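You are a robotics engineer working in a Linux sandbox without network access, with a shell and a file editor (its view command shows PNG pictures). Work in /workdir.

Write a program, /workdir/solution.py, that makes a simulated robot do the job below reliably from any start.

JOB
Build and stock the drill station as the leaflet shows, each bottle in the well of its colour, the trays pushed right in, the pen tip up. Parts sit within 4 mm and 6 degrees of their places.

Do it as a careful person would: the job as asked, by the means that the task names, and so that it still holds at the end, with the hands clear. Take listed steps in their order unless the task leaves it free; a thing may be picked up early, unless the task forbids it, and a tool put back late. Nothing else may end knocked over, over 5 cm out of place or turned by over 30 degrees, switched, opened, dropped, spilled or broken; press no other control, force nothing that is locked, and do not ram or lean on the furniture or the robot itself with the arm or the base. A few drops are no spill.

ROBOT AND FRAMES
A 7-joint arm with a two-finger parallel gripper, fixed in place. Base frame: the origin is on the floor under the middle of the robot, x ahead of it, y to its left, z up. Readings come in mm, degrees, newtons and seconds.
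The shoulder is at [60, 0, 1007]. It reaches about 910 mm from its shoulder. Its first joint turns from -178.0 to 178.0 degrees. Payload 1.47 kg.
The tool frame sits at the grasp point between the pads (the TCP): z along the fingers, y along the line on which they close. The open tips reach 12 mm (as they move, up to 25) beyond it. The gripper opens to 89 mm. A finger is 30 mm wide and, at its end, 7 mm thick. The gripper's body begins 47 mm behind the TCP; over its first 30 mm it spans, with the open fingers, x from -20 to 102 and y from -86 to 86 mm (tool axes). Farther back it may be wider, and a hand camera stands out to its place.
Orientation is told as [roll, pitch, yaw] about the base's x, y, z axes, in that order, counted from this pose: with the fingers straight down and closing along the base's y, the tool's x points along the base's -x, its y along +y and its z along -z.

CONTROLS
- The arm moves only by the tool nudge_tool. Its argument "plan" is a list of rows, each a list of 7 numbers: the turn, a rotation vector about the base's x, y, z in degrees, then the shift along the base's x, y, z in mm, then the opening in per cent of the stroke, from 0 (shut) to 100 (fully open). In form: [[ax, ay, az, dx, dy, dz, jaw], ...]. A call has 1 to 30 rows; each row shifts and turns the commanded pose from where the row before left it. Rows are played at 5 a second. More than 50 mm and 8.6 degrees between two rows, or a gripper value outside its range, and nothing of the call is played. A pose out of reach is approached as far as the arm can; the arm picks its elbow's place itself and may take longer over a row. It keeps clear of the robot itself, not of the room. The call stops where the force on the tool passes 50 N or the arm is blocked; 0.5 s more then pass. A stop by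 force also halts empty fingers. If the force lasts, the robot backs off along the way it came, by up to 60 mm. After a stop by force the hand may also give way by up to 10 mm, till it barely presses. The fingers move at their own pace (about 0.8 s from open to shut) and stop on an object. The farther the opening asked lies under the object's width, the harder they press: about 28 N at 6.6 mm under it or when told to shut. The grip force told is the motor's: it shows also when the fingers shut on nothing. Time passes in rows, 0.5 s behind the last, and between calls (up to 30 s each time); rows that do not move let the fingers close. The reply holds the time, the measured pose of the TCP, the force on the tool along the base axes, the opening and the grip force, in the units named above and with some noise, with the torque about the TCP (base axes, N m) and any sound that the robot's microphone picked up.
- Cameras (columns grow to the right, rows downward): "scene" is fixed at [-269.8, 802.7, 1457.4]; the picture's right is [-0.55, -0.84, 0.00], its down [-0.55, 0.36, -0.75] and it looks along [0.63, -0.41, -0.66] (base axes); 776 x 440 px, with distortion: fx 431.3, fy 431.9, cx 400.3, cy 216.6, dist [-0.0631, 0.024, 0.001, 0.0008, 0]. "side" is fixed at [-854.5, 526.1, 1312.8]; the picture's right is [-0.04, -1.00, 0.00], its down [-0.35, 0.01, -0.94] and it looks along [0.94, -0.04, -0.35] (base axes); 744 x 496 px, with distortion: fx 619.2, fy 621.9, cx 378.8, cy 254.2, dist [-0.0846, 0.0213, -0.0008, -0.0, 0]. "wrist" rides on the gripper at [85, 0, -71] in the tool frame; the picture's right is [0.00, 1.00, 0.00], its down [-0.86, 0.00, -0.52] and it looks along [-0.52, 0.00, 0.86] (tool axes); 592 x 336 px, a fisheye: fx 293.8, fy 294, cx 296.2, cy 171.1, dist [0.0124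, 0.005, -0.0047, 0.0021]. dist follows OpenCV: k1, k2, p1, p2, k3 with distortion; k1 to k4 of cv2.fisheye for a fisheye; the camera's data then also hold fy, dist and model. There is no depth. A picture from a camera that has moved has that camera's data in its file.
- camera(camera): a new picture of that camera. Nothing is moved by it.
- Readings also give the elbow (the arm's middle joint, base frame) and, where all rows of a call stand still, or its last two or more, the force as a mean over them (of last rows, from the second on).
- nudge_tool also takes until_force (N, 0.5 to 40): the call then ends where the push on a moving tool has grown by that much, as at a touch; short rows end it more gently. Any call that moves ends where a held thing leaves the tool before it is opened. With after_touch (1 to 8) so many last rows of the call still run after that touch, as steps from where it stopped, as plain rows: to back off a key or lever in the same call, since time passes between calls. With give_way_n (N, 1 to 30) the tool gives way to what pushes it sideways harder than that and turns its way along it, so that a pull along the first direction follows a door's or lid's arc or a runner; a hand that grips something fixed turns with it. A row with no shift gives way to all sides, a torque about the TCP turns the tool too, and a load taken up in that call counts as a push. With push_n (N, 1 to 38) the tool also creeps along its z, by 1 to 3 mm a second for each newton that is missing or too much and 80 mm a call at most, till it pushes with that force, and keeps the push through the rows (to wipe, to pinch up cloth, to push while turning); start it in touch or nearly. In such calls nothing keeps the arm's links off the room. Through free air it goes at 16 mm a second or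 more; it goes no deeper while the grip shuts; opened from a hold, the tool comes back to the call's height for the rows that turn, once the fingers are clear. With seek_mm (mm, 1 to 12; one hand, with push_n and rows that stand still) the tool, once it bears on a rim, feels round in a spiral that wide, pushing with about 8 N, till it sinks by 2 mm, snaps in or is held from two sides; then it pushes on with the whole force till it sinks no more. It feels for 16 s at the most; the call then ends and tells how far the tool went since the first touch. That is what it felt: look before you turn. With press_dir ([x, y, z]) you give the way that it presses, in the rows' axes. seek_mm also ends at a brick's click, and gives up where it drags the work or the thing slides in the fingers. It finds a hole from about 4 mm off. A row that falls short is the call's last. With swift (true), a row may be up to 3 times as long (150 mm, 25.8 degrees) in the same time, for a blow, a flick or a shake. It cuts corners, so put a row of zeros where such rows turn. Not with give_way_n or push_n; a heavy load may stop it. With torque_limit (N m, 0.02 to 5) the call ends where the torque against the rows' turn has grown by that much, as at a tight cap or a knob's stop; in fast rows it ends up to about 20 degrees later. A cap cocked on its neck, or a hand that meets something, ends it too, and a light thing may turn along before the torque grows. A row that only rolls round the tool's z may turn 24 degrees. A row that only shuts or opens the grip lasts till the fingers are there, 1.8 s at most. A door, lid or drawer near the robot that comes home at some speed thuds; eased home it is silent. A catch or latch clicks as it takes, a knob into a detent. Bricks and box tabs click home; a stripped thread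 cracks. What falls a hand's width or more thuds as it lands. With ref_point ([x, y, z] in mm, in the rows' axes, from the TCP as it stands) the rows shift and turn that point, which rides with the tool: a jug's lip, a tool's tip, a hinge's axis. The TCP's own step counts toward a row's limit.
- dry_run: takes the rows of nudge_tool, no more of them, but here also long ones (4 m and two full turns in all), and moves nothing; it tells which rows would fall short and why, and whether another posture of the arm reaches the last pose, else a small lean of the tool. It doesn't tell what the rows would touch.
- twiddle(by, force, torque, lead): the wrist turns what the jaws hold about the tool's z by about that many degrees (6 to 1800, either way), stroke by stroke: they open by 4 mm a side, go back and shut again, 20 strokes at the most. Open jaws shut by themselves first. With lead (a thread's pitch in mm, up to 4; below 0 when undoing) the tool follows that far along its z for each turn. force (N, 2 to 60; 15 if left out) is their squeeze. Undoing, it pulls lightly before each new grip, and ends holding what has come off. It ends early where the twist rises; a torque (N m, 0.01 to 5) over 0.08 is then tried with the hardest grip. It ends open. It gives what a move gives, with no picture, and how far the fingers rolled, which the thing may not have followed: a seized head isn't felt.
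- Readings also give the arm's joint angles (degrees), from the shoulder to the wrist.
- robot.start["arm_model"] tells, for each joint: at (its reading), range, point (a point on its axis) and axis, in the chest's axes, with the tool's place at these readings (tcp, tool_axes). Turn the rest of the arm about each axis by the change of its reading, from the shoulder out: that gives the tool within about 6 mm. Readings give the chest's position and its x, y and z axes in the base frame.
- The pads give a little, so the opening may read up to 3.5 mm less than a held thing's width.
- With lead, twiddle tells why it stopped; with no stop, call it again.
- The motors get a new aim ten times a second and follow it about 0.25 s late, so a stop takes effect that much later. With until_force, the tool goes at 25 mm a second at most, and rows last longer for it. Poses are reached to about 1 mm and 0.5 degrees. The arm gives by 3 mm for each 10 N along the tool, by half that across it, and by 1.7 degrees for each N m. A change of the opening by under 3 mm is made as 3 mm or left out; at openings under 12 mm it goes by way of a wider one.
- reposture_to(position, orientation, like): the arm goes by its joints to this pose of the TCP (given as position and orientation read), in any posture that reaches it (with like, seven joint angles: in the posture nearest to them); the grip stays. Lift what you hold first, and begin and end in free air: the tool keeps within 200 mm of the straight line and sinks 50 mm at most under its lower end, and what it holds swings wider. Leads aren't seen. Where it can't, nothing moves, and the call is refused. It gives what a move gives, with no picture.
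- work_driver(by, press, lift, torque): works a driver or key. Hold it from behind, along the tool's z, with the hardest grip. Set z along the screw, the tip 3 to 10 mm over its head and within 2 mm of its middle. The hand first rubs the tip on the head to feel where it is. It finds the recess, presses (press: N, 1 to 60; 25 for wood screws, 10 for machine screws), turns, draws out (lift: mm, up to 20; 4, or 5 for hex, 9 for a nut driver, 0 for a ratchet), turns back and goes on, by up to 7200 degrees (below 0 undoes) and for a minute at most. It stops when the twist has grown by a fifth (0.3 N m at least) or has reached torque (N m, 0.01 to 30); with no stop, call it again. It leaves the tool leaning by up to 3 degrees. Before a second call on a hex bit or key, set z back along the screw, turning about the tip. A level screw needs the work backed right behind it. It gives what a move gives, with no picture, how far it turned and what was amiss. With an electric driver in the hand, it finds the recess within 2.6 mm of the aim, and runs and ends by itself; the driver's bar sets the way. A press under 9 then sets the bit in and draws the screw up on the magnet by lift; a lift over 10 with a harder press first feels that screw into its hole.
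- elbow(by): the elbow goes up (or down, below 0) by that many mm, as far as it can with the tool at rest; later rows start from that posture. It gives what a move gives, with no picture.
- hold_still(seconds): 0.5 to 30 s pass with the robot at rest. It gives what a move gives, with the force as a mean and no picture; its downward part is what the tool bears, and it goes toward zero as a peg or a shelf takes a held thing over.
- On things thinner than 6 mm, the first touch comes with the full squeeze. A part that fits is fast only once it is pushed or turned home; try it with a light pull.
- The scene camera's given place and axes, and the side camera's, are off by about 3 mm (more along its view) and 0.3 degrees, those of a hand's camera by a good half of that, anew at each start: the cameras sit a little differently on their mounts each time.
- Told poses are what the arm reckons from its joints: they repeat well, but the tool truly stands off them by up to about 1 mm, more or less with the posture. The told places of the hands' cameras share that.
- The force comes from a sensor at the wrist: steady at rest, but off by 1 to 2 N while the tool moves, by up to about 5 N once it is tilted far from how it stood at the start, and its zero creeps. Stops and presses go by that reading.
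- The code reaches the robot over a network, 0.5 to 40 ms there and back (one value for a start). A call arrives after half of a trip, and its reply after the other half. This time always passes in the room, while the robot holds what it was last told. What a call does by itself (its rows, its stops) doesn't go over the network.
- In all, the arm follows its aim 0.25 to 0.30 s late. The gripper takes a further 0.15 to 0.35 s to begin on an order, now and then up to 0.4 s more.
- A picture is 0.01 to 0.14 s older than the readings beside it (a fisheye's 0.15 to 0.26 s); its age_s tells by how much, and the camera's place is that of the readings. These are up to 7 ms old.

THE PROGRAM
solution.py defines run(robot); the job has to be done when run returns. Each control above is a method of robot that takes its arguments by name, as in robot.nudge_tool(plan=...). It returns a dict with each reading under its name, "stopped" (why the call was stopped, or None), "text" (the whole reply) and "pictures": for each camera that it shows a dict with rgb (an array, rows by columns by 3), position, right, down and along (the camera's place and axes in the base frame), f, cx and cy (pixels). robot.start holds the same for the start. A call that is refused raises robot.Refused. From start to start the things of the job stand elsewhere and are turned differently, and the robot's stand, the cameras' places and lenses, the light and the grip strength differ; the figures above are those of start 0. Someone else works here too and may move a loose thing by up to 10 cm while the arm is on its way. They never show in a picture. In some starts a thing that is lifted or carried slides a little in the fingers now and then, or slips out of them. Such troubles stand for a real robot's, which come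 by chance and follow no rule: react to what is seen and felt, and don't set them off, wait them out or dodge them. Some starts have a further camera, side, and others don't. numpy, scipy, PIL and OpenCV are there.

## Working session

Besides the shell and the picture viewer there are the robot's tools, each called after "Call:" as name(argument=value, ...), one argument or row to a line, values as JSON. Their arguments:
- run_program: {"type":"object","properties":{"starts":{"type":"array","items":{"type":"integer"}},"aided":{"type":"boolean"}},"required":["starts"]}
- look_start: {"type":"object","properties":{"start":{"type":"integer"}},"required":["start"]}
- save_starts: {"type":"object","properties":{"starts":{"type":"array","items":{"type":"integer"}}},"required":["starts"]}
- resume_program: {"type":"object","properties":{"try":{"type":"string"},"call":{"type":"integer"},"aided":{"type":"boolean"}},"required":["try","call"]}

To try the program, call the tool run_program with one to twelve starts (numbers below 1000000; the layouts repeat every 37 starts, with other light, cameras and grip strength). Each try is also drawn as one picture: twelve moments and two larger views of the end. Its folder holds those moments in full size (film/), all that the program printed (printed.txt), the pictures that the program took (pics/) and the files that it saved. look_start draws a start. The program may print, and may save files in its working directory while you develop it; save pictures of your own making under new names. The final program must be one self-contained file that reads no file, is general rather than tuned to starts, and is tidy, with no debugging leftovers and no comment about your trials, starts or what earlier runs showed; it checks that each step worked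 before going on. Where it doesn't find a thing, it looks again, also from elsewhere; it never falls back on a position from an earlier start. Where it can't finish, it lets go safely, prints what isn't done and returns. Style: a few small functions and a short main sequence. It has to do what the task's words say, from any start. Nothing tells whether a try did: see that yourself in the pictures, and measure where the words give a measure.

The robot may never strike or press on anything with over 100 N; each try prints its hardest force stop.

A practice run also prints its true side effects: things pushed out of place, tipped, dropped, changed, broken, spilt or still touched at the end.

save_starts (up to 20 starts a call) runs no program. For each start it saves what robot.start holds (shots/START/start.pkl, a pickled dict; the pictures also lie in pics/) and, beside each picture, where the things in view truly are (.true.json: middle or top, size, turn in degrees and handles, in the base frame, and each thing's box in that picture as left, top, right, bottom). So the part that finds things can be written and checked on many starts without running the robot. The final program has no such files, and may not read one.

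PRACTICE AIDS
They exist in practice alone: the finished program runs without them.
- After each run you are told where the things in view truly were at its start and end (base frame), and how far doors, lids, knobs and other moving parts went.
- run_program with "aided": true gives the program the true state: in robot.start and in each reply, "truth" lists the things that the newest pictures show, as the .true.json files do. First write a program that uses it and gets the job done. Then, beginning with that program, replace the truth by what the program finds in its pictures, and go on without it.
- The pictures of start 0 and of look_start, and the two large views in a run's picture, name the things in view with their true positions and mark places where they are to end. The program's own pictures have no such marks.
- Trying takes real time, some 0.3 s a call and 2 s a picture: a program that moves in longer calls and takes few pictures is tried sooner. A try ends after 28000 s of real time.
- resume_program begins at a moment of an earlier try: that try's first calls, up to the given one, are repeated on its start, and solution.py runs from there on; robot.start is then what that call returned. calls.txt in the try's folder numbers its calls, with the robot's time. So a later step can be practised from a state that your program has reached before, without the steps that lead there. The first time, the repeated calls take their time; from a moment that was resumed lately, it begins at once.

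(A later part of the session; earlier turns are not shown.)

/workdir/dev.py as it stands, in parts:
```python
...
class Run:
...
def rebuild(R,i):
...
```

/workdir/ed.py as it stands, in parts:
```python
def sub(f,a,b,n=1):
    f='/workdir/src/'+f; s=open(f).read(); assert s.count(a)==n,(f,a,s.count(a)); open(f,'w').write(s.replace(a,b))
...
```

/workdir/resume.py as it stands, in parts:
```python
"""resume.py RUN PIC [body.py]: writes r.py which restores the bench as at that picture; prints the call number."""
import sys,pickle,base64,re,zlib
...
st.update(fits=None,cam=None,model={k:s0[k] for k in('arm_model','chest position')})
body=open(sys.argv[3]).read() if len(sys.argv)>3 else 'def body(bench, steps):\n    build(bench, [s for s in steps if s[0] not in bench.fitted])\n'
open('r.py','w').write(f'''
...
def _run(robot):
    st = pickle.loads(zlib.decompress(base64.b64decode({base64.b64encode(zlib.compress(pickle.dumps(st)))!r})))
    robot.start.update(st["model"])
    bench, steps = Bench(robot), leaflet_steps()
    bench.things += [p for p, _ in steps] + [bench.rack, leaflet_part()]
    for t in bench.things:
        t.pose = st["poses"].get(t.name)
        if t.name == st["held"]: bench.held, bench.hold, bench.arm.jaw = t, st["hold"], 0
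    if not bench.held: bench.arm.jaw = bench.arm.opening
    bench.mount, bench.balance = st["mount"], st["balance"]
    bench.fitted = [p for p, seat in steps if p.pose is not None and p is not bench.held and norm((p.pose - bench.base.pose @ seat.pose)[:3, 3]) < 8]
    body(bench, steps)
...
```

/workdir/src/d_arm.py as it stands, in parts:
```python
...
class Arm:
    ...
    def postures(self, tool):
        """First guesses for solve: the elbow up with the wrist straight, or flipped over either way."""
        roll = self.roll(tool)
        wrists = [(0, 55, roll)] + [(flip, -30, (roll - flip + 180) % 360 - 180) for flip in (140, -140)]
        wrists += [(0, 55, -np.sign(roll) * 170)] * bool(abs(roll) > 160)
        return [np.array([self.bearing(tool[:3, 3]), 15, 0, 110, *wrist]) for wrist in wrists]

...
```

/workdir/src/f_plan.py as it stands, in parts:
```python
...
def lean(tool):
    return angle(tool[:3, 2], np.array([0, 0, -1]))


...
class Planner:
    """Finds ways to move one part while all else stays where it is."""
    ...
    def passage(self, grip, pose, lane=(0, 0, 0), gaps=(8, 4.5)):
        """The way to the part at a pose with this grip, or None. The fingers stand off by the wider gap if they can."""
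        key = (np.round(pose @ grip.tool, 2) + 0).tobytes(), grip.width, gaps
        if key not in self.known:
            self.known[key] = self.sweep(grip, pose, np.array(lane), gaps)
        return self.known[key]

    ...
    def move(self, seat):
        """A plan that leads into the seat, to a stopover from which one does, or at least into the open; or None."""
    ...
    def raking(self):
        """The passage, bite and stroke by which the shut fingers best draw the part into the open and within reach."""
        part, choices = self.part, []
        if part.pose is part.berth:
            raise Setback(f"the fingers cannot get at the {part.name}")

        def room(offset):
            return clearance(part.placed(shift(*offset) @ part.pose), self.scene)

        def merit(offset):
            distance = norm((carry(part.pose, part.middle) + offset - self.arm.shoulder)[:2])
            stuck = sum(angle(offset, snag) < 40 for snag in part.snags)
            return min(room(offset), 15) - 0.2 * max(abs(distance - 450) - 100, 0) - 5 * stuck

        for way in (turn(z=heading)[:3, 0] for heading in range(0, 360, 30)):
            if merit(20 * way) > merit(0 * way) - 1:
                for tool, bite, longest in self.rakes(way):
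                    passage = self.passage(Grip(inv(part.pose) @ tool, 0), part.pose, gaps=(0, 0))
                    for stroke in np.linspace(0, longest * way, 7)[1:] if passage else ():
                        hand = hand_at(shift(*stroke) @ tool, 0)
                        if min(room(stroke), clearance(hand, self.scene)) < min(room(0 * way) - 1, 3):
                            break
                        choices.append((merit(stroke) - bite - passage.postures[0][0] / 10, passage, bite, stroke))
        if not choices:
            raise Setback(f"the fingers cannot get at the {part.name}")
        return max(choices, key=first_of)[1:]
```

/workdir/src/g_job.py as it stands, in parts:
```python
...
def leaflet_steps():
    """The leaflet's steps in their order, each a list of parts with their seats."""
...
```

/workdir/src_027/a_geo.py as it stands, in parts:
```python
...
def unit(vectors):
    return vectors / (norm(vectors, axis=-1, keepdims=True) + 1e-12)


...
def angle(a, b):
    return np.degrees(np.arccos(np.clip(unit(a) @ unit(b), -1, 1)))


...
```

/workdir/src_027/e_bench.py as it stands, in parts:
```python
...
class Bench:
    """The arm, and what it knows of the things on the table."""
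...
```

```bash
cd /workdir && python - <<'E'
from ed import *
sub('f_plan.py','''            stuck = sum(angle(offset, snag) < 40 for snag in part.snags)
            return min(room(offset), 15) - 0.2 * max(abs(distance - 450) - 100, 0) - 5 * stuck
''','''            return min(room(offset), 15) - 0.2 * max(abs(distance - 450) - 100, 0)
''')
sub('f_plan.py','''                        choices.append((merit(stroke) - bite - passage.postures[0][0] / 10, passage, bite, stroke))
''','''                        cost = bite + passage.postures[0][0] / 10 + sum(15 for at in part.snags if at @ way > 0.75)
                        choices.append((merit(stroke) - cost, passage, bite, stroke))
''')
s=open('resume.py').read().replace('bench, steps = Bench(robot), leaflet_steps()','bench, steps = Bench(robot), sum(leaflet_steps(), [])').replace("[s for s in steps if s[0] not in bench.fitted]","[[s] for s in steps if s[0] not in bench.fitted]"); open('resume.py','w').write(s)
E
cat > t62.py <<'E'
from dev import *
R=Run('027_start52')
bench,N,SE=rebuild(R,18)
p=N['yellow bottle']
for k in range(3):
    w,b,s=Planner(bench,p).raking(); print(b,(bench.base.pose[:3,:3].T@s).round()); p.snags.append(unit(s))
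for c in ('green','teal','blue','purple','pink'):
    q=N[c+' bottle']; pl=Planner(bench,q).move(SE[q.name]); print(c,pl and round(pl.cost,1)); q.pose=bench.base.pose@SE[q.name].pose; bench.fitted.append(q)
for k in range(4):
    pl=Planner(bench,p).move(SE[p.name]); print(pl and (round(pl.cost,1),pl.seat.final,lean(pl.taking.tool),lean(pl.placing.tool),pl.goal[:3,3],pl.goal[2,2]))
    p.pose=bench.base.pose@pl.goal
    if pl.seat.final: break
E
python t62.py; python build.py dev; awk 'length>120 {print FILENAME":"FNR": "length}' src/[a-g]_*.py
```

```text
-1.5 [ 39. -11.   0.]
1.2 [  5. -19.  -0.]
1.2 [-14. -14.  -0.]
green 0.6
teal 0.5
blue 3.8
purple 1.0
pink 6.9
(np.float64(14.2), False, np.float64(45.00006272995437), np.float64(0.0002534830806820271), array([  55.2, -108. ,   -7.7]), np.float64(6.123233995736766e-17))
(np.float64(17.4), True, np.float64(34.99981077066158), np.float64(54.99984924677604), array([ 76.,   2., -16.]), np.float64(1.0))
1813 lines
```

Call:
run_program(
  starts=[89,53,54,56,57,58,59,60,61,63,65,67],
  aided=true,
)

```text
start 89: the program ran to its end; ended at 1291 s after 990 calls; force stops 0; side effects: none; picture: runs/028_start89/film.png
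truly, at the start (base frame, mm): station base middle [421.0, 427.0, 751.0], turned -45.0 degrees; railed tower side middle [607.0, 298.0, 806.0], turned -45.0 degrees; railed tower side middle [649.0, 256.0, 806.0], turned -45.0 degrees; tower back middle [697.0, 209.0, 801.0], turned -45.0 degrees; tower roof middle [529.0, 185.0, 756.0], turned -45.0 degrees; blue tower tray middle [327.0, 615.0, 752.0], turned -44.0 degrees; pink tower tray middle [156.0, 566.0, 752.0], turned -44.0 degrees; yellow tower tray middle [264.0, 677.0, 752.0], turned -44.0 degrees; teal tower tray middle [245.0, 424.0, 750.0], turned 34.0 degrees; red drill bottle middle [91.0, 665.0, 771.0], turned -74.0 degrees; orange drill bottle middle [630.0, 29.0, 771.0], turned -98.0 degrees; yellow drill bottle middle [175.0, 803.0, 754.0], turned 41.0 degrees; green drill bottle middle [573.0, 99.0, 771.0], turned -45.0 degrees; teal drill bottle middle [75.0, 598.0, 771.0], turned -44.0 degrees; blue drill bottle middle [689.0, 106.0, 771.0], turned -30.0 degrees; purple drill bottle middle [619.0, 145.0, 771.0], turned -45.0 degrees
truly, at the end (base frame, mm): station base middle [421.0, 427.0, 751.0], turned -45.0 degrees; railed tower side middle [395.0, 443.0, 806.0], turned -45.0 degrees; railed tower side middle [437.0, 400.0, 806.0], turned 135.0 degrees; tower back middle [453.0, 459.0, 801.0], turned -45.0 degrees; tower roof middle [416.0, 422.0, 866.0], turned -45.0 degrees; blue tower tray middle [408.0, 413.0, 779.0], turned -45.0 degrees; pink tower tray middle [409.0, 414.0, 800.0], turned -45.0 degrees; yellow tower tray middle [409.0, 414.0, 821.0], turned -45.0 degrees; teal tower tray middle [408.0, 415.0, 842.0], turned -45.0 degrees; red drill bottle middle [337.0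, 514.0, 771.0], turned 176.0 degrees; orange drill bottle middle [369.0, 482.0, 771.0], turned -130.0 degrees; yellow drill bottle middle [478.0, 375.0, 771.0], turned -4.0 degrees; green drill bottle middle [509.0, 344.0, 771.0], turned -86.0 degrees; teal drill bottle middle [305.0, 482.0, 771.0], turned -85.0 degrees; blue drill bottle middle [337.0, 449.0, 771.0], turned 16.0 degrees; purple drill bottle middle [446.0, 343.0, 771.0], turned -94.0 degrees
the green bottle is not where it was
the yellow bottle has shifted in the fingers
the teal tray slipped out of the fingers
not done: nothing

start 53: the program ran to its end; ended at 1297 s after 996 calls; force stops 0; side effects: none; picture: runs/028_start53/film.png
truly, at the start (base frame, mm): station base middle [473.0, -7.0, 751.0], turned -86.0 degrees; railed tower side middle [552.0, -214.0, 806.0], turned -91.0 degrees; railed tower side middle [550.0, -274.0, 806.0], turned -91.0 degrees; tower back middle [549.0, -341.0, 801.0], turned -91.0 degrees; tower roof middle [416.0, -235.0, 756.0], turned -91.0 degrees; blue tower tray middle [529.0, 205.0, 752.0], turned 112.0 degrees; pink tower tray middle [363.0, 295.0, 752.0], turned -90.0 degrees; yellow tower tray middle [518.0, 295.0, 752.0], turned -90.0 degrees; teal tower tray middle [333.0, 207.0, 752.0], turned 112.0 degrees; red drill bottle middle [364.0, 449.0, 754.0], turned 177.0 degrees; orange drill bottle middle [328.0, -451.0, 754.0], turned -4.0 degrees; yellow drill bottle middle [566.0, 446.0, 754.0], turned 178.0 degrees; green drill bottle middle [339.0, -343.0, 771.0], turned -105.0 degrees; teal drill bottle middle [330.0, 375.0, 771.0], turned -90.0 degrees; blue drill bottle middle [423.0, -399.0, 771.0], turned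 -26.0 degrees; purple drill bottle middle [449.0, -328.0, 771.0], turned -91.0 degrees
truly, at the end (base frame, mm): station base middle [473.0, -7.0, 751.0], turned -86.0 degrees; railed tower side middle [463.0, 23.0, 806.0], turned -86.0 degrees; railed tower side middle [468.0, -37.0, 806.0], turned 94.0 degrees; tower back middle [518.0, -4.0, 802.0], turned -86.0 degrees; tower roof middle [465.0, -7.0, 866.0], turned -86.0 degrees; blue tower tray middle [454.0, -7.0, 779.0], turned -86.0 degrees; pink tower tray middle [456.0, -9.0, 800.0], turned -86.0 degrees; yellow tower tray middle [455.0, -7.0, 821.0], turned -86.0 degrees; teal tower tray middle [455.0, -7.0, 842.0], turned -86.0 degrees; red drill bottle middle [466.0, 115.0, 771.0], turned -83.0 degrees; orange drill bottle middle [470.0, 70.0, 771.0], turned -164.0 degrees; yellow drill bottle middle [481.0, -82.0, 771.0], turned -157.0 degrees; green drill bottle middle [484.0, -127.0, 771.0], turned 16.0 degrees; teal drill bottle middle [422.0, 112.0, 771.0], turned -137.0 degrees; blue drill bottle middle [424.0, 66.0, 771.0], turned 30.0 degrees; purple drill bottle middle [436.0, -85.0, 771.0], turned -48.0 degrees
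the pink tray has shifted in the fingers
not done: nothing

start 54: the program ran to its end; ended at 1056 s after 868 calls; force stops 0; side effects: none; picture: runs/028_start54/film.png
truly, at the start (base frame, mm): station base middle [395.0, 390.0, 751.0], turned -44.0 degrees; railed tower side middle [573.0, 273.0, 806.0], turned -46.0 degrees; railed tower side middle [615.0, 229.0, 806.0], turned -46.0 degrees; tower back middle [661.0, 181.0, 801.0], turned -46.0 degrees; tower roof middle [493.0, 162.0, 756.0], turned -46.0 degrees; blue tower tray middle [273.0, 569.0, 752.0], turned 154.0 degrees; pink tower tray middle [101.0, 532.0, 752.0], turned -46.0 degrees; yellow tower tray middle [213.0, 639.0, 752.0], turned -46.0 degrees; teal tower tray middle [162.0, 469.0, 752.0], turned -46.0 degrees; red drill bottle middle [120.0, 627.0, 771.0], turned 44.0 degrees; orange drill bottle middle [577.0, 30.0, 771.0], turned -46.0 degrees; yellow drill bottle middle [174.0, 712.0, 771.0], turned -46.0 degrees; green drill bottle middle [534.0, 75.0, 771.0], turned -46.0 degrees; teal drill bottle middle [22.0, 567.0, 771.0], turned -46.0 degrees; blue drill bottle middle [654.0, 64.0, 771.0], turned -35.0 degrees; purple drill bottle middle [581.0, 119.0, 771.0], turned -46.0 degrees
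truly, at the end (base frame, mm): station base middle [395.0, 390.0, 751.0], turned -44.0 degrees; railed tower side middle [368.0, 405.0, 806.0], turned -44.0 degrees; railed tower side middle [411.0, 364.0, 806.0], turned 136.0 degrees; tower back middle [427.0, 424.0, 802.0], turned -44.0 degrees; tower roof middle [390.0, 385.0, 866.0], turned -44.0 degrees; blue tower tray middle [384.0, 377.0, 779.0], turned -44.0 degrees; pink tower tray middle [383.0, 376.0, 800.0], turned -44.0 degrees; yellow tower tray middle [383.0, 377.0, 821.0], turned -44.0 degrees; teal tower tray middle [383.0, 376.0, 842.0], turned -44.0 degrees; red drill bottle middle [309.0, 476.0, 771.0], turned 15.0 degrees; orange drill bottle middle [342.0, 445.0, 771.0], turned 13.0 degrees; yellow drill bottle middle [451.0, 339.0, 771.0], turned -46.0 degrees; green drill bottle middle [484.0, 308.0, 771.0], turned 12.0 degrees; teal drill bottle middle [278.0, 443.0, 771.0], turned -76.0 degrees; blue drill bottle middle [311.0, 412.0, 771.0], turned 14.0 degrees; purple drill bottle middle [420.0, 307.0, 771.0], turned -3.0 degrees
not done: nothing

start 56: the program ran to its end; ended at 1034 s after 829 calls; force stops 0; side effects: none; picture: runs/028_start56/film.png
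truly, at the start (base frame, mm): station base middle [450.0, 283.0, 751.0], turned -44.0 degrees; railed tower side middle [642.0, 192.0, 806.0], turned -45.0 degrees; railed tower side middle [684.0, 150.0, 806.0], turned -45.0 degrees; tower back middle [732.0, 103.0, 801.0], turned -45.0 degrees; tower roof middle [564.0, 79.0, 756.0], turned -45.0 degrees; blue tower tray middle [311.0, 476.0, 752.0], turned -44.0 degrees; pink tower tray middle [139.0, 427.0, 752.0], turned -44.0 degrees; yellow tower tray middle [248.0, 537.0, 752.0], turned -44.0 degrees; teal tower tray middle [221.0, 330.0, 752.0], turned -48.0 degrees; red drill bottle middle [99.0, 538.0, 771.0], turned -66.0 degrees; orange drill bottle middle [622.0, -107.0, 771.0], turned -138.0 degrees; yellow drill bottle middle [193.0, 586.0, 771.0], turned -135.0 degrees; green drill bottle middle [566.0, -33.0, 771.0], turned 95.0 degrees; teal drill bottle middle [59.0, 459.0, 771.0], turned -44.0 degrees; blue drill bottle middle [698.0, -5.0, 771.0], turned -45.0 degrees; purple drill bottle middle [641.0, 34.0, 771.0], turned 54.0 degrees
truly, at the end (base frame, mm): station base middle [450.0, 283.0, 751.0], turned -44.0 degrees; railed tower side middle [423.0, 299.0, 806.0], turned -44.0 degrees; railed tower side middle [466.0, 257.0, 806.0], turned 136.0 degrees; tower back middle [482.0, 316.0, 802.0], turned -44.0 degrees; tower roof middle [445.0, 278.0, 866.0], turned -44.0 degrees; blue tower tray middle [438.0, 270.0, 779.0], turned -44.0 degrees; pink tower tray middle [437.0, 270.0, 800.0], turned -44.0 degrees; yellow tower tray middle [438.0, 270.0, 821.0], turned -44.0 degrees; teal tower tray middle [437.0, 270.0, 842.0], turned -44.0 degrees; red drill bottle middle [364.0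, 370.0, 771.0], turned -99.0 degrees; orange drill bottle middle [397.0, 338.0, 771.0], turned -110.0 degrees; yellow drill bottle middle [506.0, 232.0, 771.0], turned -175.0 degrees; green drill bottle middle [537.0, 201.0, 771.0], turned 90.0 degrees; teal drill bottle middle [334.0, 337.0, 771.0], turned -86.0 degrees; blue drill bottle middle [366.0, 305.0, 771.0], turned 31.0 degrees; purple drill bottle middle [475.0, 200.0, 771.0], turned 80.0 degrees
not done: nothing

start 57: the program ran to its end; ended at 1232 s after 963 calls; force stops 0; side effects: none; picture: runs/028_start57/film.png
truly, at the start (base frame, mm): station base middle [354.0, 417.0, 751.0], turned -45.0 degrees; railed tower side middle [532.0, 305.0, 806.0], turned -42.0 degrees; railed tower side middle [577.0, 265.0, 806.0], turned -42.0 degrees; tower back middle [627.0, 220.0, 801.0], turned -42.0 degrees; tower roof middle [427.0, 168.0, 756.0], turned 55.0 degrees; blue tower tray middle [216.0, 589.0, 752.0], turned -40.0 degrees; pink tower tray middle [49.0, 481.0, 752.0], turned -47.0 degrees; yellow tower tray middle [149.0, 645.0, 752.0], turned -40.0 degrees; teal tower tray middle [144.0, 417.0, 751.0], turned -127.0 degrees; red drill bottle middle [31.0, 592.0, 771.0], turned -99.0 degrees; orange drill bottle middle [538.0, -5.0, 771.0], turned -75.0 degrees; yellow drill bottle middle [56.0, 709.0, 771.0], turned 3.0 degrees; green drill bottle middle [521.0, 134.0, 771.0], turned 41.0 degrees; teal drill bottle middle [-34.0, 553.0, 771.0], turned -40.0 degrees; blue drill bottle middle [660.0, 89.0, 754.0], turned -126.0 degrees; purple drill bottle middle [561.0, 180.0, 771.0], turned 10.0 degrees
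truly, at the end (base frame, mm): station base middle [354.0, 417.0, 751.0], turned -45.0 degrees; railed tower side middle [327.0, 433.0, 806.0], turned -45.0 degrees; railed tower side middle [369.0, 391.0, 806.0], turned 135.0 degrees; tower back middle [387.0, 450.0, 802.0], turned -45.0 degrees; tower roof middle [348.0, 412.0, 866.0], turned 135.0 degrees; blue tower tray middle [340.0, 405.0, 779.0], turned -45.0 degrees; pink tower tray middle [341.0, 406.0, 800.0], turned -45.0 degrees; yellow tower tray middle [341.0, 405.0, 821.0], turned -45.0 degrees; teal tower tray middle [340.0, 405.0, 842.0], turned -45.0 degrees; red drill bottle middle [270.0, 504.0, 771.0], turned -58.0 degrees; orange drill bottle middle [302.0, 472.0, 771.0], turned 64.0 degrees; yellow drill bottle middle [408.0, 365.0, 771.0], turned -46.0 degrees; green drill bottle middle [441.0, 334.0, 771.0], turned 126.0 degrees; teal drill bottle middle [238.0, 473.0, 771.0], turned 18.0 degrees; blue drill bottle middle [269.0, 440.0, 771.0], turned 80.0 degrees; purple drill bottle middle [377.0, 333.0, 771.0], turned 29.0 degrees
the red bottle is not where it was
the blue tray slipped out of the fingers
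not done: nothing

start 58: the program ran to its end; ended at 1108 s after 888 calls; force stops 0; side effects: none; picture: runs/028_start58/film.png
truly, at the start (base frame, mm): station base middle [428.0, 348.0, 751.0], turned -42.0 degrees; railed tower side middle [607.0, 228.0, 806.0], turned -45.0 degrees; railed tower side middle [649.0, 185.0, 806.0], turned -45.0 degrees; tower back middle [697.0, 138.0, 801.0], turned -45.0 degrees; tower roof middle [529.0, 115.0, 756.0], turned -45.0 degrees; blue tower tray middle [291.0, 511.0, 752.0], turned -48.0 degrees; pink tower tray middle [117.0, 474.0, 752.0], turned -48.0 degrees; yellow tower tray middle [253.0, 602.0, 752.0], turned -45.0 degrees; teal tower tray middle [166.0, 359.0, 752.0], turned 18.0 degrees; red drill bottle middle [94.0, 543.0, 771.0], turned -80.0 degrees; orange drill bottle middle [580.0, -69.0, 771.0], turned 27.0 degrees; yellow drill bottle middle [175.0, 735.0, 754.0], turned 45.0 degrees; green drill bottle middle [573.0, 28.0, 771.0], turned -45.0 degrees; teal drill bottle middle [55.0, 508.0, 771.0], turned 141.0 degrees; blue drill bottle middle [671.0, 36.0, 771.0], turned 146.0 degrees; purple drill bottle middle [619.0, 74.0, 771.0], turned -45.0 degrees
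truly, at the end (base frame, mm): station base middle [428.0, 348.0, 751.0], turned -42.0 degrees; railed tower side middle [401.0, 363.0, 806.0], turned -42.0 degrees; railed tower side middle [445.0, 322.0, 806.0], turned 138.0 degrees; tower back middle [459.0, 382.0, 801.0], turned -42.0 degrees; tower roof middle [422.0, 343.0, 866.0], turned -42.0 degrees; blue tower tray middle [416.0, 335.0, 779.0], turned -42.0 degrees; pink tower tray middle [416.0, 334.0, 800.0], turned -42.0 degrees; yellow tower tray middle [416.0, 335.0, 821.0], turned -42.0 degrees; teal tower tray middle [415.0, 334.0, 842.0], turned -42.0 degrees; red drill bottle middle [340.0, 431.0, 771.0], turned -68.0 degrees; orange drill bottle middle [373.0, 401.0, 771.0], turned 106.0 degrees; yellow drill bottle middle [485.0, 299.0, 771.0], turned -38.0 degrees; green drill bottle middle [520.0, 269.0, 771.0], turned 16.0 degrees; teal drill bottle middle [310.0, 398.0, 771.0], turned 111.0 degrees; blue drill bottle middle [343.0, 368.0, 771.0], turned -169.0 degrees; purple drill bottle middle [456.0, 265.0, 771.0], turned 41.0 degrees
the roof has shifted in the fingers
not done: nothing

start 59: the program ran to its end; ended at 2391 s after 1443 calls; force stops 0; side effects: none; picture: runs/028_start59/film.png
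truly, at the start (base frame, mm): station base middle [437.0, 485.0, 751.0], turned -46.0 degrees; railed tower side middle [607.0, 369.0, 806.0], turned -45.0 degrees; railed tower side middle [649.0, 327.0, 806.0], turned -45.0 degrees; tower back middle [697.0, 279.0, 801.0], turned -45.0 degrees; tower roof middle [529.0, 256.0, 756.0], turned -45.0 degrees; blue tower tray middle [290.0, 675.0, 752.0], turned -38.0 degrees; pink tower tray middle [86.0, 584.0, 752.0], turned 145.0 degrees; yellow tower tray middle [220.0, 729.0, 752.0], turned -38.0 degrees; teal tower tray middle [184.0, 510.0, 752.0], turned -18.0 degrees; red drill bottle middle [60.0, 693.0, 771.0], turned 18.0 degrees; orange drill bottle middle [583.0, 76.0, 771.0], turned 134.0 degrees; yellow drill bottle middle [171.0, 795.0, 771.0], turned -38.0 degrees; green drill bottle middle [608.0, 167.0, 771.0], turned -46.0 degrees; teal drill bottle middle [42.0, 629.0, 771.0], turned -38.0 degrees; blue drill bottle middle [716.0, 137.0, 754.0], turned -142.0 degrees; purple drill bottle middle [639.0, 250.0, 771.0], turned -98.0 degrees
truly, at the end (base frame, mm): station base middle [437.0, 485.0, 751.0], turned -46.0 degrees; railed tower side middle [411.0, 502.0, 806.0], turned -46.0 degrees; railed tower side middle [452.0, 458.0, 806.0], turned 134.0 degrees; tower back middle [470.0, 517.0, 802.0], turned -46.0 degrees; tower roof middle [432.0, 480.0, 866.0], turned -46.0 degrees; blue tower tray middle [425.0, 473.0, 779.0], turned -46.0 degrees; pink tower tray middle [424.0, 474.0, 800.0], turned -46.0 degrees; yellow tower tray middle [424.0, 473.0, 821.0], turned -46.0 degrees; teal tower tray middle [424.0, 472.0, 842.0], turned -46.0 degrees; red drill bottle middle [355.0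, 574.0, 771.0], turned -17.0 degrees; orange drill bottle middle [385.0, 541.0, 771.0], turned 153.0 degrees; yellow drill bottle middle [491.0, 432.0, 771.0], turned -153.0 degrees; green drill bottle middle [524.0, 400.0, 771.0], turned -91.0 degrees; teal drill bottle middle [323.0, 543.0, 771.0], turned -83.0 degrees; blue drill bottle middle [353.0, 510.0, 771.0], turned -117.0 degrees; purple drill bottle middle [460.0, 401.0, 771.0], turned 25.0 degrees
the blue bottle slipped out of the fingers
the blue bottle has shifted in the fingers
the blue tray slipped out of the fingers
the yellow tray is not where it was
the pen slipped out of the fingers
the fingers cannot get at the pen
the fingers cannot get at the pen
the fingers cannot get at the pen
the fingers cannot get at the pen
giving up at the pen
not done: pen, wax pot

start 60: the program ran to its end; ended at 1503 s after 1066 calls; force stops 0; side effects: none; picture: runs/028_start60/film.png
truly, at the start (base frame, mm): station base middle [424.0, 488.0, 751.0], turned -45.0 degrees; railed tower side middle [597.0, 381.0, 806.0], turned -44.0 degrees; railed tower side middle [641.0, 340.0, 806.0], turned -44.0 degrees; tower back middle [689.0, 293.0, 801.0], turned -44.0 degrees; tower roof middle [522.0, 266.0, 756.0], turned -44.0 degrees; blue tower tray middle [299.0, 634.0, 752.0], turned 133.0 degrees; pink tower tray middle [94.0, 601.0, 752.0], turned -48.0 degrees; yellow tower tray middle [209.0, 705.0, 752.0], turned -48.0 degrees; teal tower tray middle [153.0, 535.0, 752.0], turned -48.0 degrees; red drill bottle middle [68.0, 685.0, 771.0], turned -48.0 degrees; orange drill bottle middle [591.0, 81.0, 771.0], turned -97.0 degrees; yellow drill bottle middle [168.0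, 801.0, 771.0], turned -20.0 degrees; green drill bottle middle [499.0, 161.0, 771.0], turned -25.0 degrees; teal drill bottle middle [20.0, 666.0, 771.0], turned -42.0 degrees; blue drill bottle middle [687.0, 196.0, 771.0], turned -95.0 degrees; purple drill bottle middle [612.0, 228.0, 771.0], turned -44.0 degrees
truly, at the end (base frame, mm): station base middle [424.0, 488.0, 751.0], turned -45.0 degrees; railed tower side middle [397.0, 503.0, 806.0], turned -45.0 degrees; railed tower side middle [440.0, 461.0, 806.0], turned 135.0 degrees; tower back middle [456.0, 520.0, 801.0], turned -45.0 degrees; tower roof middle [419.0, 482.0, 866.0], turned -45.0 degrees; blue tower tray middle [411.0, 475.0, 779.0], turned -45.0 degrees; pink tower tray middle [411.0, 474.0, 800.0], turned -45.0 degrees; yellow tower tray middle [411.0, 475.0, 821.0], turned -45.0 degrees; teal tower tray middle [411.0, 474.0, 842.0], turned -45.0 degrees; red drill bottle middle [341.0, 575.0, 771.0], turned 63.0 degrees; orange drill bottle middle [373.0, 543.0, 771.0], turned 20.0 degrees; yellow drill bottle middle [479.0, 435.0, 771.0], turned -143.0 degrees; green drill bottle middle [510.0, 404.0, 771.0], turned 81.0 degrees; teal drill bottle middle [309.0, 543.0, 771.0], turned 19.0 degrees; blue drill bottle middle [340.0, 512.0, 771.0], turned -52.0 degrees; purple drill bottle middle [447.0, 403.0, 771.0], turned 26.0 degrees
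not done: nothing

start 61: the program ran to its end; ended at 1389 s after 1053 calls; force stops 0; side effects: none; picture: runs/028_start61/film.png
truly, at the start (base frame, mm): station base middle [403.0, 385.0, 751.0], turned -49.0 degrees; railed tower side middle [571.0, 263.0, 806.0], turned -45.0 degrees; railed tower side middle [614.0, 221.0, 806.0], turned -45.0 degrees; tower back middle [661.0, 173.0, 801.0], turned -45.0 degrees; tower roof middle [494.0, 150.0, 756.0], turned -45.0 degrees; blue tower tray middle [255.0, 548.0, 752.0], turned -45.0 degrees; pink tower tray middle [83.0, 501.0, 752.0], turned -45.0 degrees; yellow tower tray middle [193.0, 610.0, 752.0], turned -45.0 degrees; teal tower tray middle [139.0, 421.0, 752.0], turned 162.0 degrees; red drill bottle middle [18.0, 649.0, 754.0], turned -139.0 degrees; orange drill bottle middle [631.0, -18.0, 754.0], turned -132.0 degrees; yellow drill bottle middle [159.0, 661.0, 771.0], turned 17.0 degrees; green drill bottle middle [527.0, 73.0, 771.0], turned -125.0 degrees; teal drill bottle middle [-43.0, 588.0, 754.0], turned 45.0 degrees; blue drill bottle middle [627.0, 66.0, 771.0], turned -45.0 degrees; purple drill bottle middle [583.0, 110.0, 771.0], turned -45.0 degrees
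truly, at the end (base frame, mm): station base middle [403.0, 385.0, 751.0], turned -49.0 degrees; railed tower side middle [377.0, 402.0, 806.0], turned -49.0 degrees; railed tower side middle [416.0, 357.0, 806.0], turned 131.0 degrees; tower back middle [437.0, 414.0, 802.0], turned -49.0 degrees; tower roof middle [397.0, 380.0, 866.0], turned -49.0 degrees; blue tower tray middle [389.0, 373.0, 779.0], turned -49.0 degrees; pink tower tray middle [389.0, 373.0, 800.0], turned -49.0 degrees; yellow tower tray middle [389.0, 372.0, 821.0], turned -49.0 degrees; teal tower tray middle [389.0, 374.0, 842.0], turned -49.0 degrees; red drill bottle middle [326.0, 477.0, 771.0], turned -24.0 degrees; orange drill bottle middle [354.0, 444.0, 771.0], turned 75.0 degrees; yellow drill bottle middle [454.0, 329.0, 771.0], turned -27.0 degrees; green drill bottle middle [484.0, 295.0, 771.0], turned -154.0 degrees; teal drill bottle middle [291.0, 449.0, 771.0], turned -60.0 degrees; blue drill bottle middle [320.0, 414.0, 771.0], turned -4.0 degrees; purple drill bottle middle [420.0, 299.0, 771.0], turned -21.0 degrees
the red bottle slipped out of the fingers
the blue bottle is not where it was
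the blue tray slipped out of the fingers
not done: nothing

start 63: the program ran to its end; ended at 1138 s after 899 calls; force stops 0; side effects: none; picture: runs/028_start63/film.png
truly, at the start (base frame, mm): station base middle [455.0, 2.0, 751.0], turned -88.0 degrees; railed tower side middle [540.0, -218.0, 806.0], turned -90.0 degrees; railed tower side middle [540.0, -278.0, 806.0], turned -90.0 degrees; tower back middle [540.0, -345.0, 801.0], turned -90.0 degrees; tower roof middle [405.0, -243.0, 756.0], turned -90.0 degrees; blue tower tray middle [529.0, 220.0, 752.0], turned 87.0 degrees; pink tower tray middle [358.0, 306.0, 752.0], turned -85.0 degrees; yellow tower tray middle [513.0, 320.0, 752.0], turned -85.0 degrees; teal tower tray middle [366.0, 218.0, 752.0], turned -85.0 degrees; red drill bottle middle [388.0, 415.0, 771.0], turned 83.0 degrees; orange drill bottle middle [370.0, -364.0, 771.0], turned -79.0 degrees; yellow drill bottle middle [546.0, 424.0, 771.0], turned 153.0 degrees; green drill bottle middle [320.0, -307.0, 771.0], turned 11.0 degrees; teal drill bottle middle [318.0, 383.0, 771.0], turned -85.0 degrees; blue drill bottle middle [478.0, -457.0, 754.0], turned 3.0 degrees; purple drill bottle middle [473.0, -341.0, 771.0], turned -61.0 degrees
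truly, at the end (base frame, mm): station base middle [455.0, 2.0, 751.0], turned -88.0 degrees; railed tower side middle [446.0, 32.0, 806.0], turned -88.0 degrees; railed tower side middle [448.0, -29.0, 806.0], turned 92.0 degrees; tower back middle [500.0, 4.0, 802.0], turned -88.0 degrees; tower roof middle [448.0, 2.0, 866.0], turned -88.0 degrees; blue tower tray middle [437.0, 0.0, 779.0], turned -88.0 degrees; pink tower tray middle [436.0, 1.0, 800.0], turned -88.0 degrees; yellow tower tray middle [437.0, 1.0, 821.0], turned -88.0 degrees; teal tower tray middle [436.0, 0.0, 842.0], turned -88.0 degrees; red drill bottle middle [453.0, 123.0, 771.0], turned 8.0 degrees; orange drill bottle middle [454.0, 79.0, 771.0], turned -61.0 degrees; yellow drill bottle middle [459.0, -74.0, 771.0], turned 66.0 degrees; green drill bottle middle [461.0, -120.0, 771.0], turned -6.0 degrees; teal drill bottle middle [408.0, 121.0, 771.0], turned -129.0 degrees; blue drill bottle middle [409.0, 77.0, 771.0], turned -139.0 degrees; purple drill bottle middle [413.0, -75.0, 771.0], turned -105.0 degrees
not done: nothing

start 65: the program ran to its end; ended at 1415 s after 1069 calls; force stops 0; side effects: none; picture: runs/028_start65/film.png
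truly, at the start (base frame, mm): station base middle [415.0, 323.0, 751.0], turned -40.0 degrees; railed tower side middle [607.0, 228.0, 806.0], turned -45.0 degrees; railed tower side middle [649.0, 185.0, 806.0], turned -45.0 degrees; tower back middle [697.0, 138.0, 801.0], turned -45.0 degrees; tower roof middle [529.0, 115.0, 756.0], turned -45.0 degrees; blue tower tray middle [284.0, 520.0, 752.0], turned -41.0 degrees; pink tower tray middle [115.0, 462.0, 752.0], turned -41.0 degrees; yellow tower tray middle [208.0, 580.0, 752.0], turned 136.0 degrees; teal tower tray middle [187.0, 328.0, 751.0], turned -175.0 degrees; red drill bottle middle [-6.0, 557.0, 754.0], turned -125.0 degrees; orange drill bottle middle [624.0, -93.0, 754.0], turned -118.0 degrees; yellow drill bottle middle [132.0, 643.0, 771.0], turned -71.0 degrees; green drill bottle middle [581.0, 47.0, 771.0], turned -120.0 degrees; teal drill bottle middle [34.0, 490.0, 771.0], turned -41.0 degrees; blue drill bottle middle [700.0, 51.0, 771.0], turned 53.0 degrees; purple drill bottle middle [619.0, 74.0, 771.0], turned -45.0 degrees
truly, at the end (base frame, mm): station base middle [415.0, 323.0, 751.0], turned -40.0 degrees; railed tower side middle [433.0, 297.0, 806.0], turned 140.0 degrees; railed tower side middle [387.0, 336.0, 806.0], turned -40.0 degrees; tower back middle [445.0, 359.0, 802.0], turned -40.0 degrees; tower roof middle [410.0, 317.0, 866.0], turned 140.0 degrees; blue tower tray middle [403.0, 310.0, 779.0], turned -40.0 degrees; pink tower tray middle [403.0, 309.0, 800.0], turned -40.0 degrees; yellow tower tray middle [405.0, 310.0, 821.0], turned -40.0 degrees; teal tower tray middle [403.0, 310.0, 842.0], turned -40.0 degrees; red drill bottle middle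 [323.0, 402.0, 771.0], turned -96.0 degrees; orange drill bottle middle [357.0, 373.0, 771.0], turned 83.0 degrees; yellow drill bottle middle [474.0, 275.0, 771.0], turned -115.0 degrees; green drill bottle middle [509.0, 247.0, 771.0], turned -60.0 degrees; teal drill bottle middle [295.0, 369.0, 771.0], turned -73.0 degrees; blue drill bottle middle [330.0, 339.0, 771.0], turned 97.0 degrees; purple drill bottle middle [445.0, 241.0, 771.0], turned 42.0 degrees
the fingers met something at the yellow tray
the fingers met something at the yellow tray
not done: nothing

start 67: the program ran to its end; ended at 1055 s after 857 calls; force stops 0; side effects: none; picture: runs/028_start67/film.png
truly, at the start (base frame, mm): station base middle [482.0, 392.0, 751.0], turned -43.0 degrees; railed tower side middle [677.0, 298.0, 806.0], turned -45.0 degrees; railed tower side middle [720.0, 256.0, 806.0], turned -45.0 degrees; tower back middle [767.0, 209.0, 801.0], turned -45.0 degrees; tower roof middle [600.0, 185.0, 756.0], turned -45.0 degrees; blue tower tray middle [355.0, 564.0, 752.0], turned -46.0 degrees; pink tower tray middle [182.0, 520.0, 752.0], turned -46.0 degrees; yellow tower tray middle [294.0, 628.0, 752.0], turned -46.0 degrees; teal tower tray middle [265.0, 382.0, 750.0], turned -124.0 degrees; red drill bottle middle [150.0, 620.0, 771.0], turned 132.0 degrees; orange drill bottle middle [665.0, 7.0, 771.0], turned 10.0 degrees; yellow drill bottle middle [254.0, 734.0, 771.0], turned 38.0 degrees; green drill bottle middle [563.0, 98.0, 771.0], turned -137.0 degrees; teal drill bottle middle [92.0, 569.0, 771.0], turned 90.0 degrees; blue drill bottle middle [760.0, 98.0, 771.0], turned 134.0 degrees; purple drill bottle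 middle [716.0, 159.0, 771.0], turned 162.0 degrees
truly, at the end (base frame, mm): station base middle [482.0, 392.0, 751.0], turned -43.0 degrees; railed tower side middle [455.0, 407.0, 806.0], turned -44.0 degrees; railed tower side middle [499.0, 365.0, 806.0], turned 137.0 degrees; tower back middle [513.0, 425.0, 801.0], turned -43.0 degrees; tower roof middle [477.0, 387.0, 866.0], turned -43.0 degrees; blue tower tray middle [469.0, 379.0, 779.0], turned -43.0 degrees; pink tower tray middle [469.0, 378.0, 800.0], turned -43.0 degrees; yellow tower tray middle [470.0, 378.0, 821.0], turned -43.0 degrees; teal tower tray middle [470.0, 378.0, 842.0], turned -43.0 degrees; red drill bottle middle [396.0, 476.0, 771.0], turned -167.0 degrees; orange drill bottle middle [429.0, 446.0, 771.0], turned 144.0 degrees; yellow drill bottle middle [538.0, 340.0, 771.0], turned -6.0 degrees; green drill bottle middle [572.0, 311.0, 771.0], turned -35.0 degrees; teal drill bottle middle [364.0, 444.0, 771.0], turned 58.0 degrees; blue drill bottle middle [397.0, 412.0, 771.0], turned -169.0 degrees; purple drill bottle middle [508.0, 308.0, 771.0], turned 179.0 degrees
not done: nothing
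```

```bash
cd /workdir && cp -r src src_028 && ls runs | tail -15 && grep -E "SETBACK|RAKE|PLAN|search" runs/028_start59/log.txt | tail -60; cat runs/028_start59/printed.txt | tail -20
```

```text
027_start50
027_start51
027_start52
028_start53
028_start54
028_start56
028_start57
028_start58
028_start59
028_start60
028_start61
028_start63
028_start65
028_start67
028_start89
1617.7 PLAN none pen
1617.7 RAKE pen [177.6, 170.4, 7.7] -1.5 [-28.0, -28.6, 0.0]
1660.2  search pen 3 ([131.1, 133.2, -15.4], 'yaw 64 tilt 90.0 score 0.82')
1660.2 PLAN none pen
1660.2 RAKE pen [132.8, 190.1, 2.1] -1.5 [10.8, -38.5, -0.0]
1703.1  search pen 3 ([149.8, 122.9, -15.4], 'yaw 63 tilt 90.0 score 0.80')
1703.1 PLAN none pen
1703.1 RAKE pen [196.7, 177.8, 7.7] -1.5 [-28.0, -28.6, 0.0]
1744.8  search pen 3 ([141.5, 125.8, -15.4], 'yaw 69 tilt 90.0 score 0.79')
1744.8 PLAN none pen
1744.8 RAKE pen [179.7, 173.1, 7.7] -1.5 [-28.0, -28.6, 0.0]
1787.6  search pen 3 ([132.6, 127.3, -15.4], 'yaw 72 tilt 90.0 score 0.81')
1787.6 PLAN none pen
1787.6 RAKE pen [165.5, 169.7, 7.7] -1.5 [-28.0, -28.6, 0.0]
1829.4  search pen 3 ([118.3, 131.7, -15.4], 'yaw 73 tilt 90.0 score 0.79')
1829.4 PLAN none pen
1829.4 RAKE pen [145.0, 228.6, 7.7] -1.5 [-9.9, -38.8, 0.0]
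1872.0  search pen 3 ([87.2, 121.9, -15.4], 'yaw 49 tilt 90.0 score 0.78')
1872.0 PLAN none pen
1872.0 RAKE pen [159.8, 198.3, 7.7] -1.5 [-28.0, -28.6, 0.0]
1917.3  search pen 3 ([58.3, 135.7, -15.4], 'yaw 21 tilt 90.0 score 0.82')
1917.3 PLAN none pen
1917.3 RAKE pen [159.5, 160.9, 7.7] -1.5 [-38.5, -10.8, 0.0]
1962.6  search pen 3 ([70.8, 111.7, -15.4], 'yaw 54 tilt 90.0 score 0.80')
1962.6 PLAN none pen
1962.6 RAKE pen [137.9, 183.6, 7.7] -1.5 [-14.0, -14.3, 0.0]
2004.0  search pen 3 ([75.4, 108.7, -15.4], 'yaw 61 tilt 90.0 score 0.77')
2004.0 PLAN none pen
2004.0 RAKE pen [127.4, 167.0, 7.7] -1.5 [-14.0, -14.3, 0.0]
2045.0  search pen 3 ([79.7, 106.2, -15.4], 'yaw 70 tilt 90.0 score 0.78')
2045.0 PLAN none pen
2045.0 RAKE pen [127.5, 165.4, 2.1] -1.5 [-14.0, -14.3, 0.0]
2086.5  search pen 3 ([86.3, 103.6, -15.4], 'yaw 84 tilt 90.0 score 0.78')
2086.5 PLAN none pen
2086.5 RAKE pen [99.2, 149.0, 15.6] 1.2 [4.8, -4.7, -0.0]
2129.6  search pen 3 ([88.2, 98.6, -15.4], 'yaw 84 tilt 90.0 score 0.76')
2129.6 PLAN none pen
2129.6 RAKE pen [104.3, 100.8, 4.2] -1.5 [-19.3, -5.4, 0.0]
2169.2  search pen 3 ([71.8, 100.9, -15.4], 'yaw 75 tilt 90.0 score 0.76')
2169.2 PLAN none pen
2169.2 RAKE pen [90.7, 102.9, 4.2] -1.5 [-19.3, -5.4, 0.0]
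2208.4  search pen 3 ([56.9, 105.3, -15.4], 'yaw 61 tilt 90.0 score 0.77')
2208.4 PLAN none pen
2208.4 RAKE pen [90.5, 146.6, 15.5] 1.2 [3.2, -0.8, -0.0]
2256.9  search pen 3 ([59.3, 105.1, -15.4], 'yaw 61 tilt 90.0 score 0.78')
2256.9 PLAN none pen
2256.9 RAKE pen [92.9, 146.2, 15.5] 1.2 [3.2, -0.8, -0.0]
2305.2  search pen 3 ([61.2, 104.3, -15.4], 'yaw 61 tilt 90.0 score 0.77')
2305.2 PLAN none pen
2305.2 SETBACK the fingers cannot get at the pen
2329.8  search pen 3 ([61.3, 104.1, -15.4], 'yaw 61 tilt 90.0 score 0.75')
2329.8 PLAN none pen
2329.8 SETBACK the fingers cannot get at the pen
2354.0  search pen 3 ([61.2, 103.9, -15.4], 'yaw 61 tilt 90.0 score 0.79')
2354.0 PLAN none pen
2354.0 SETBACK the fingers cannot get at the pen
2378.8  search pen 3 ([61.1, 104.0, -15.4], 'yaw 61 tilt 90.0 score 0.74')
2378.8 PLAN none pen
2378.8 SETBACK the fingers cannot get at the pen
2391.2 SETBACK giving up at the pen
the blue bottle slipped out of the fingers
the blue bottle has shifted in the fingers
the blue tray slipped out of the fingers
the yellow tray is not where it was
the pen slipped out of the fingers
the fingers cannot get at the pen
the fingers cannot get at the pen
the fingers cannot get at the pen
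the fingers cannot get at the pen
giving up at the pen
not done: pen, wax pot
```

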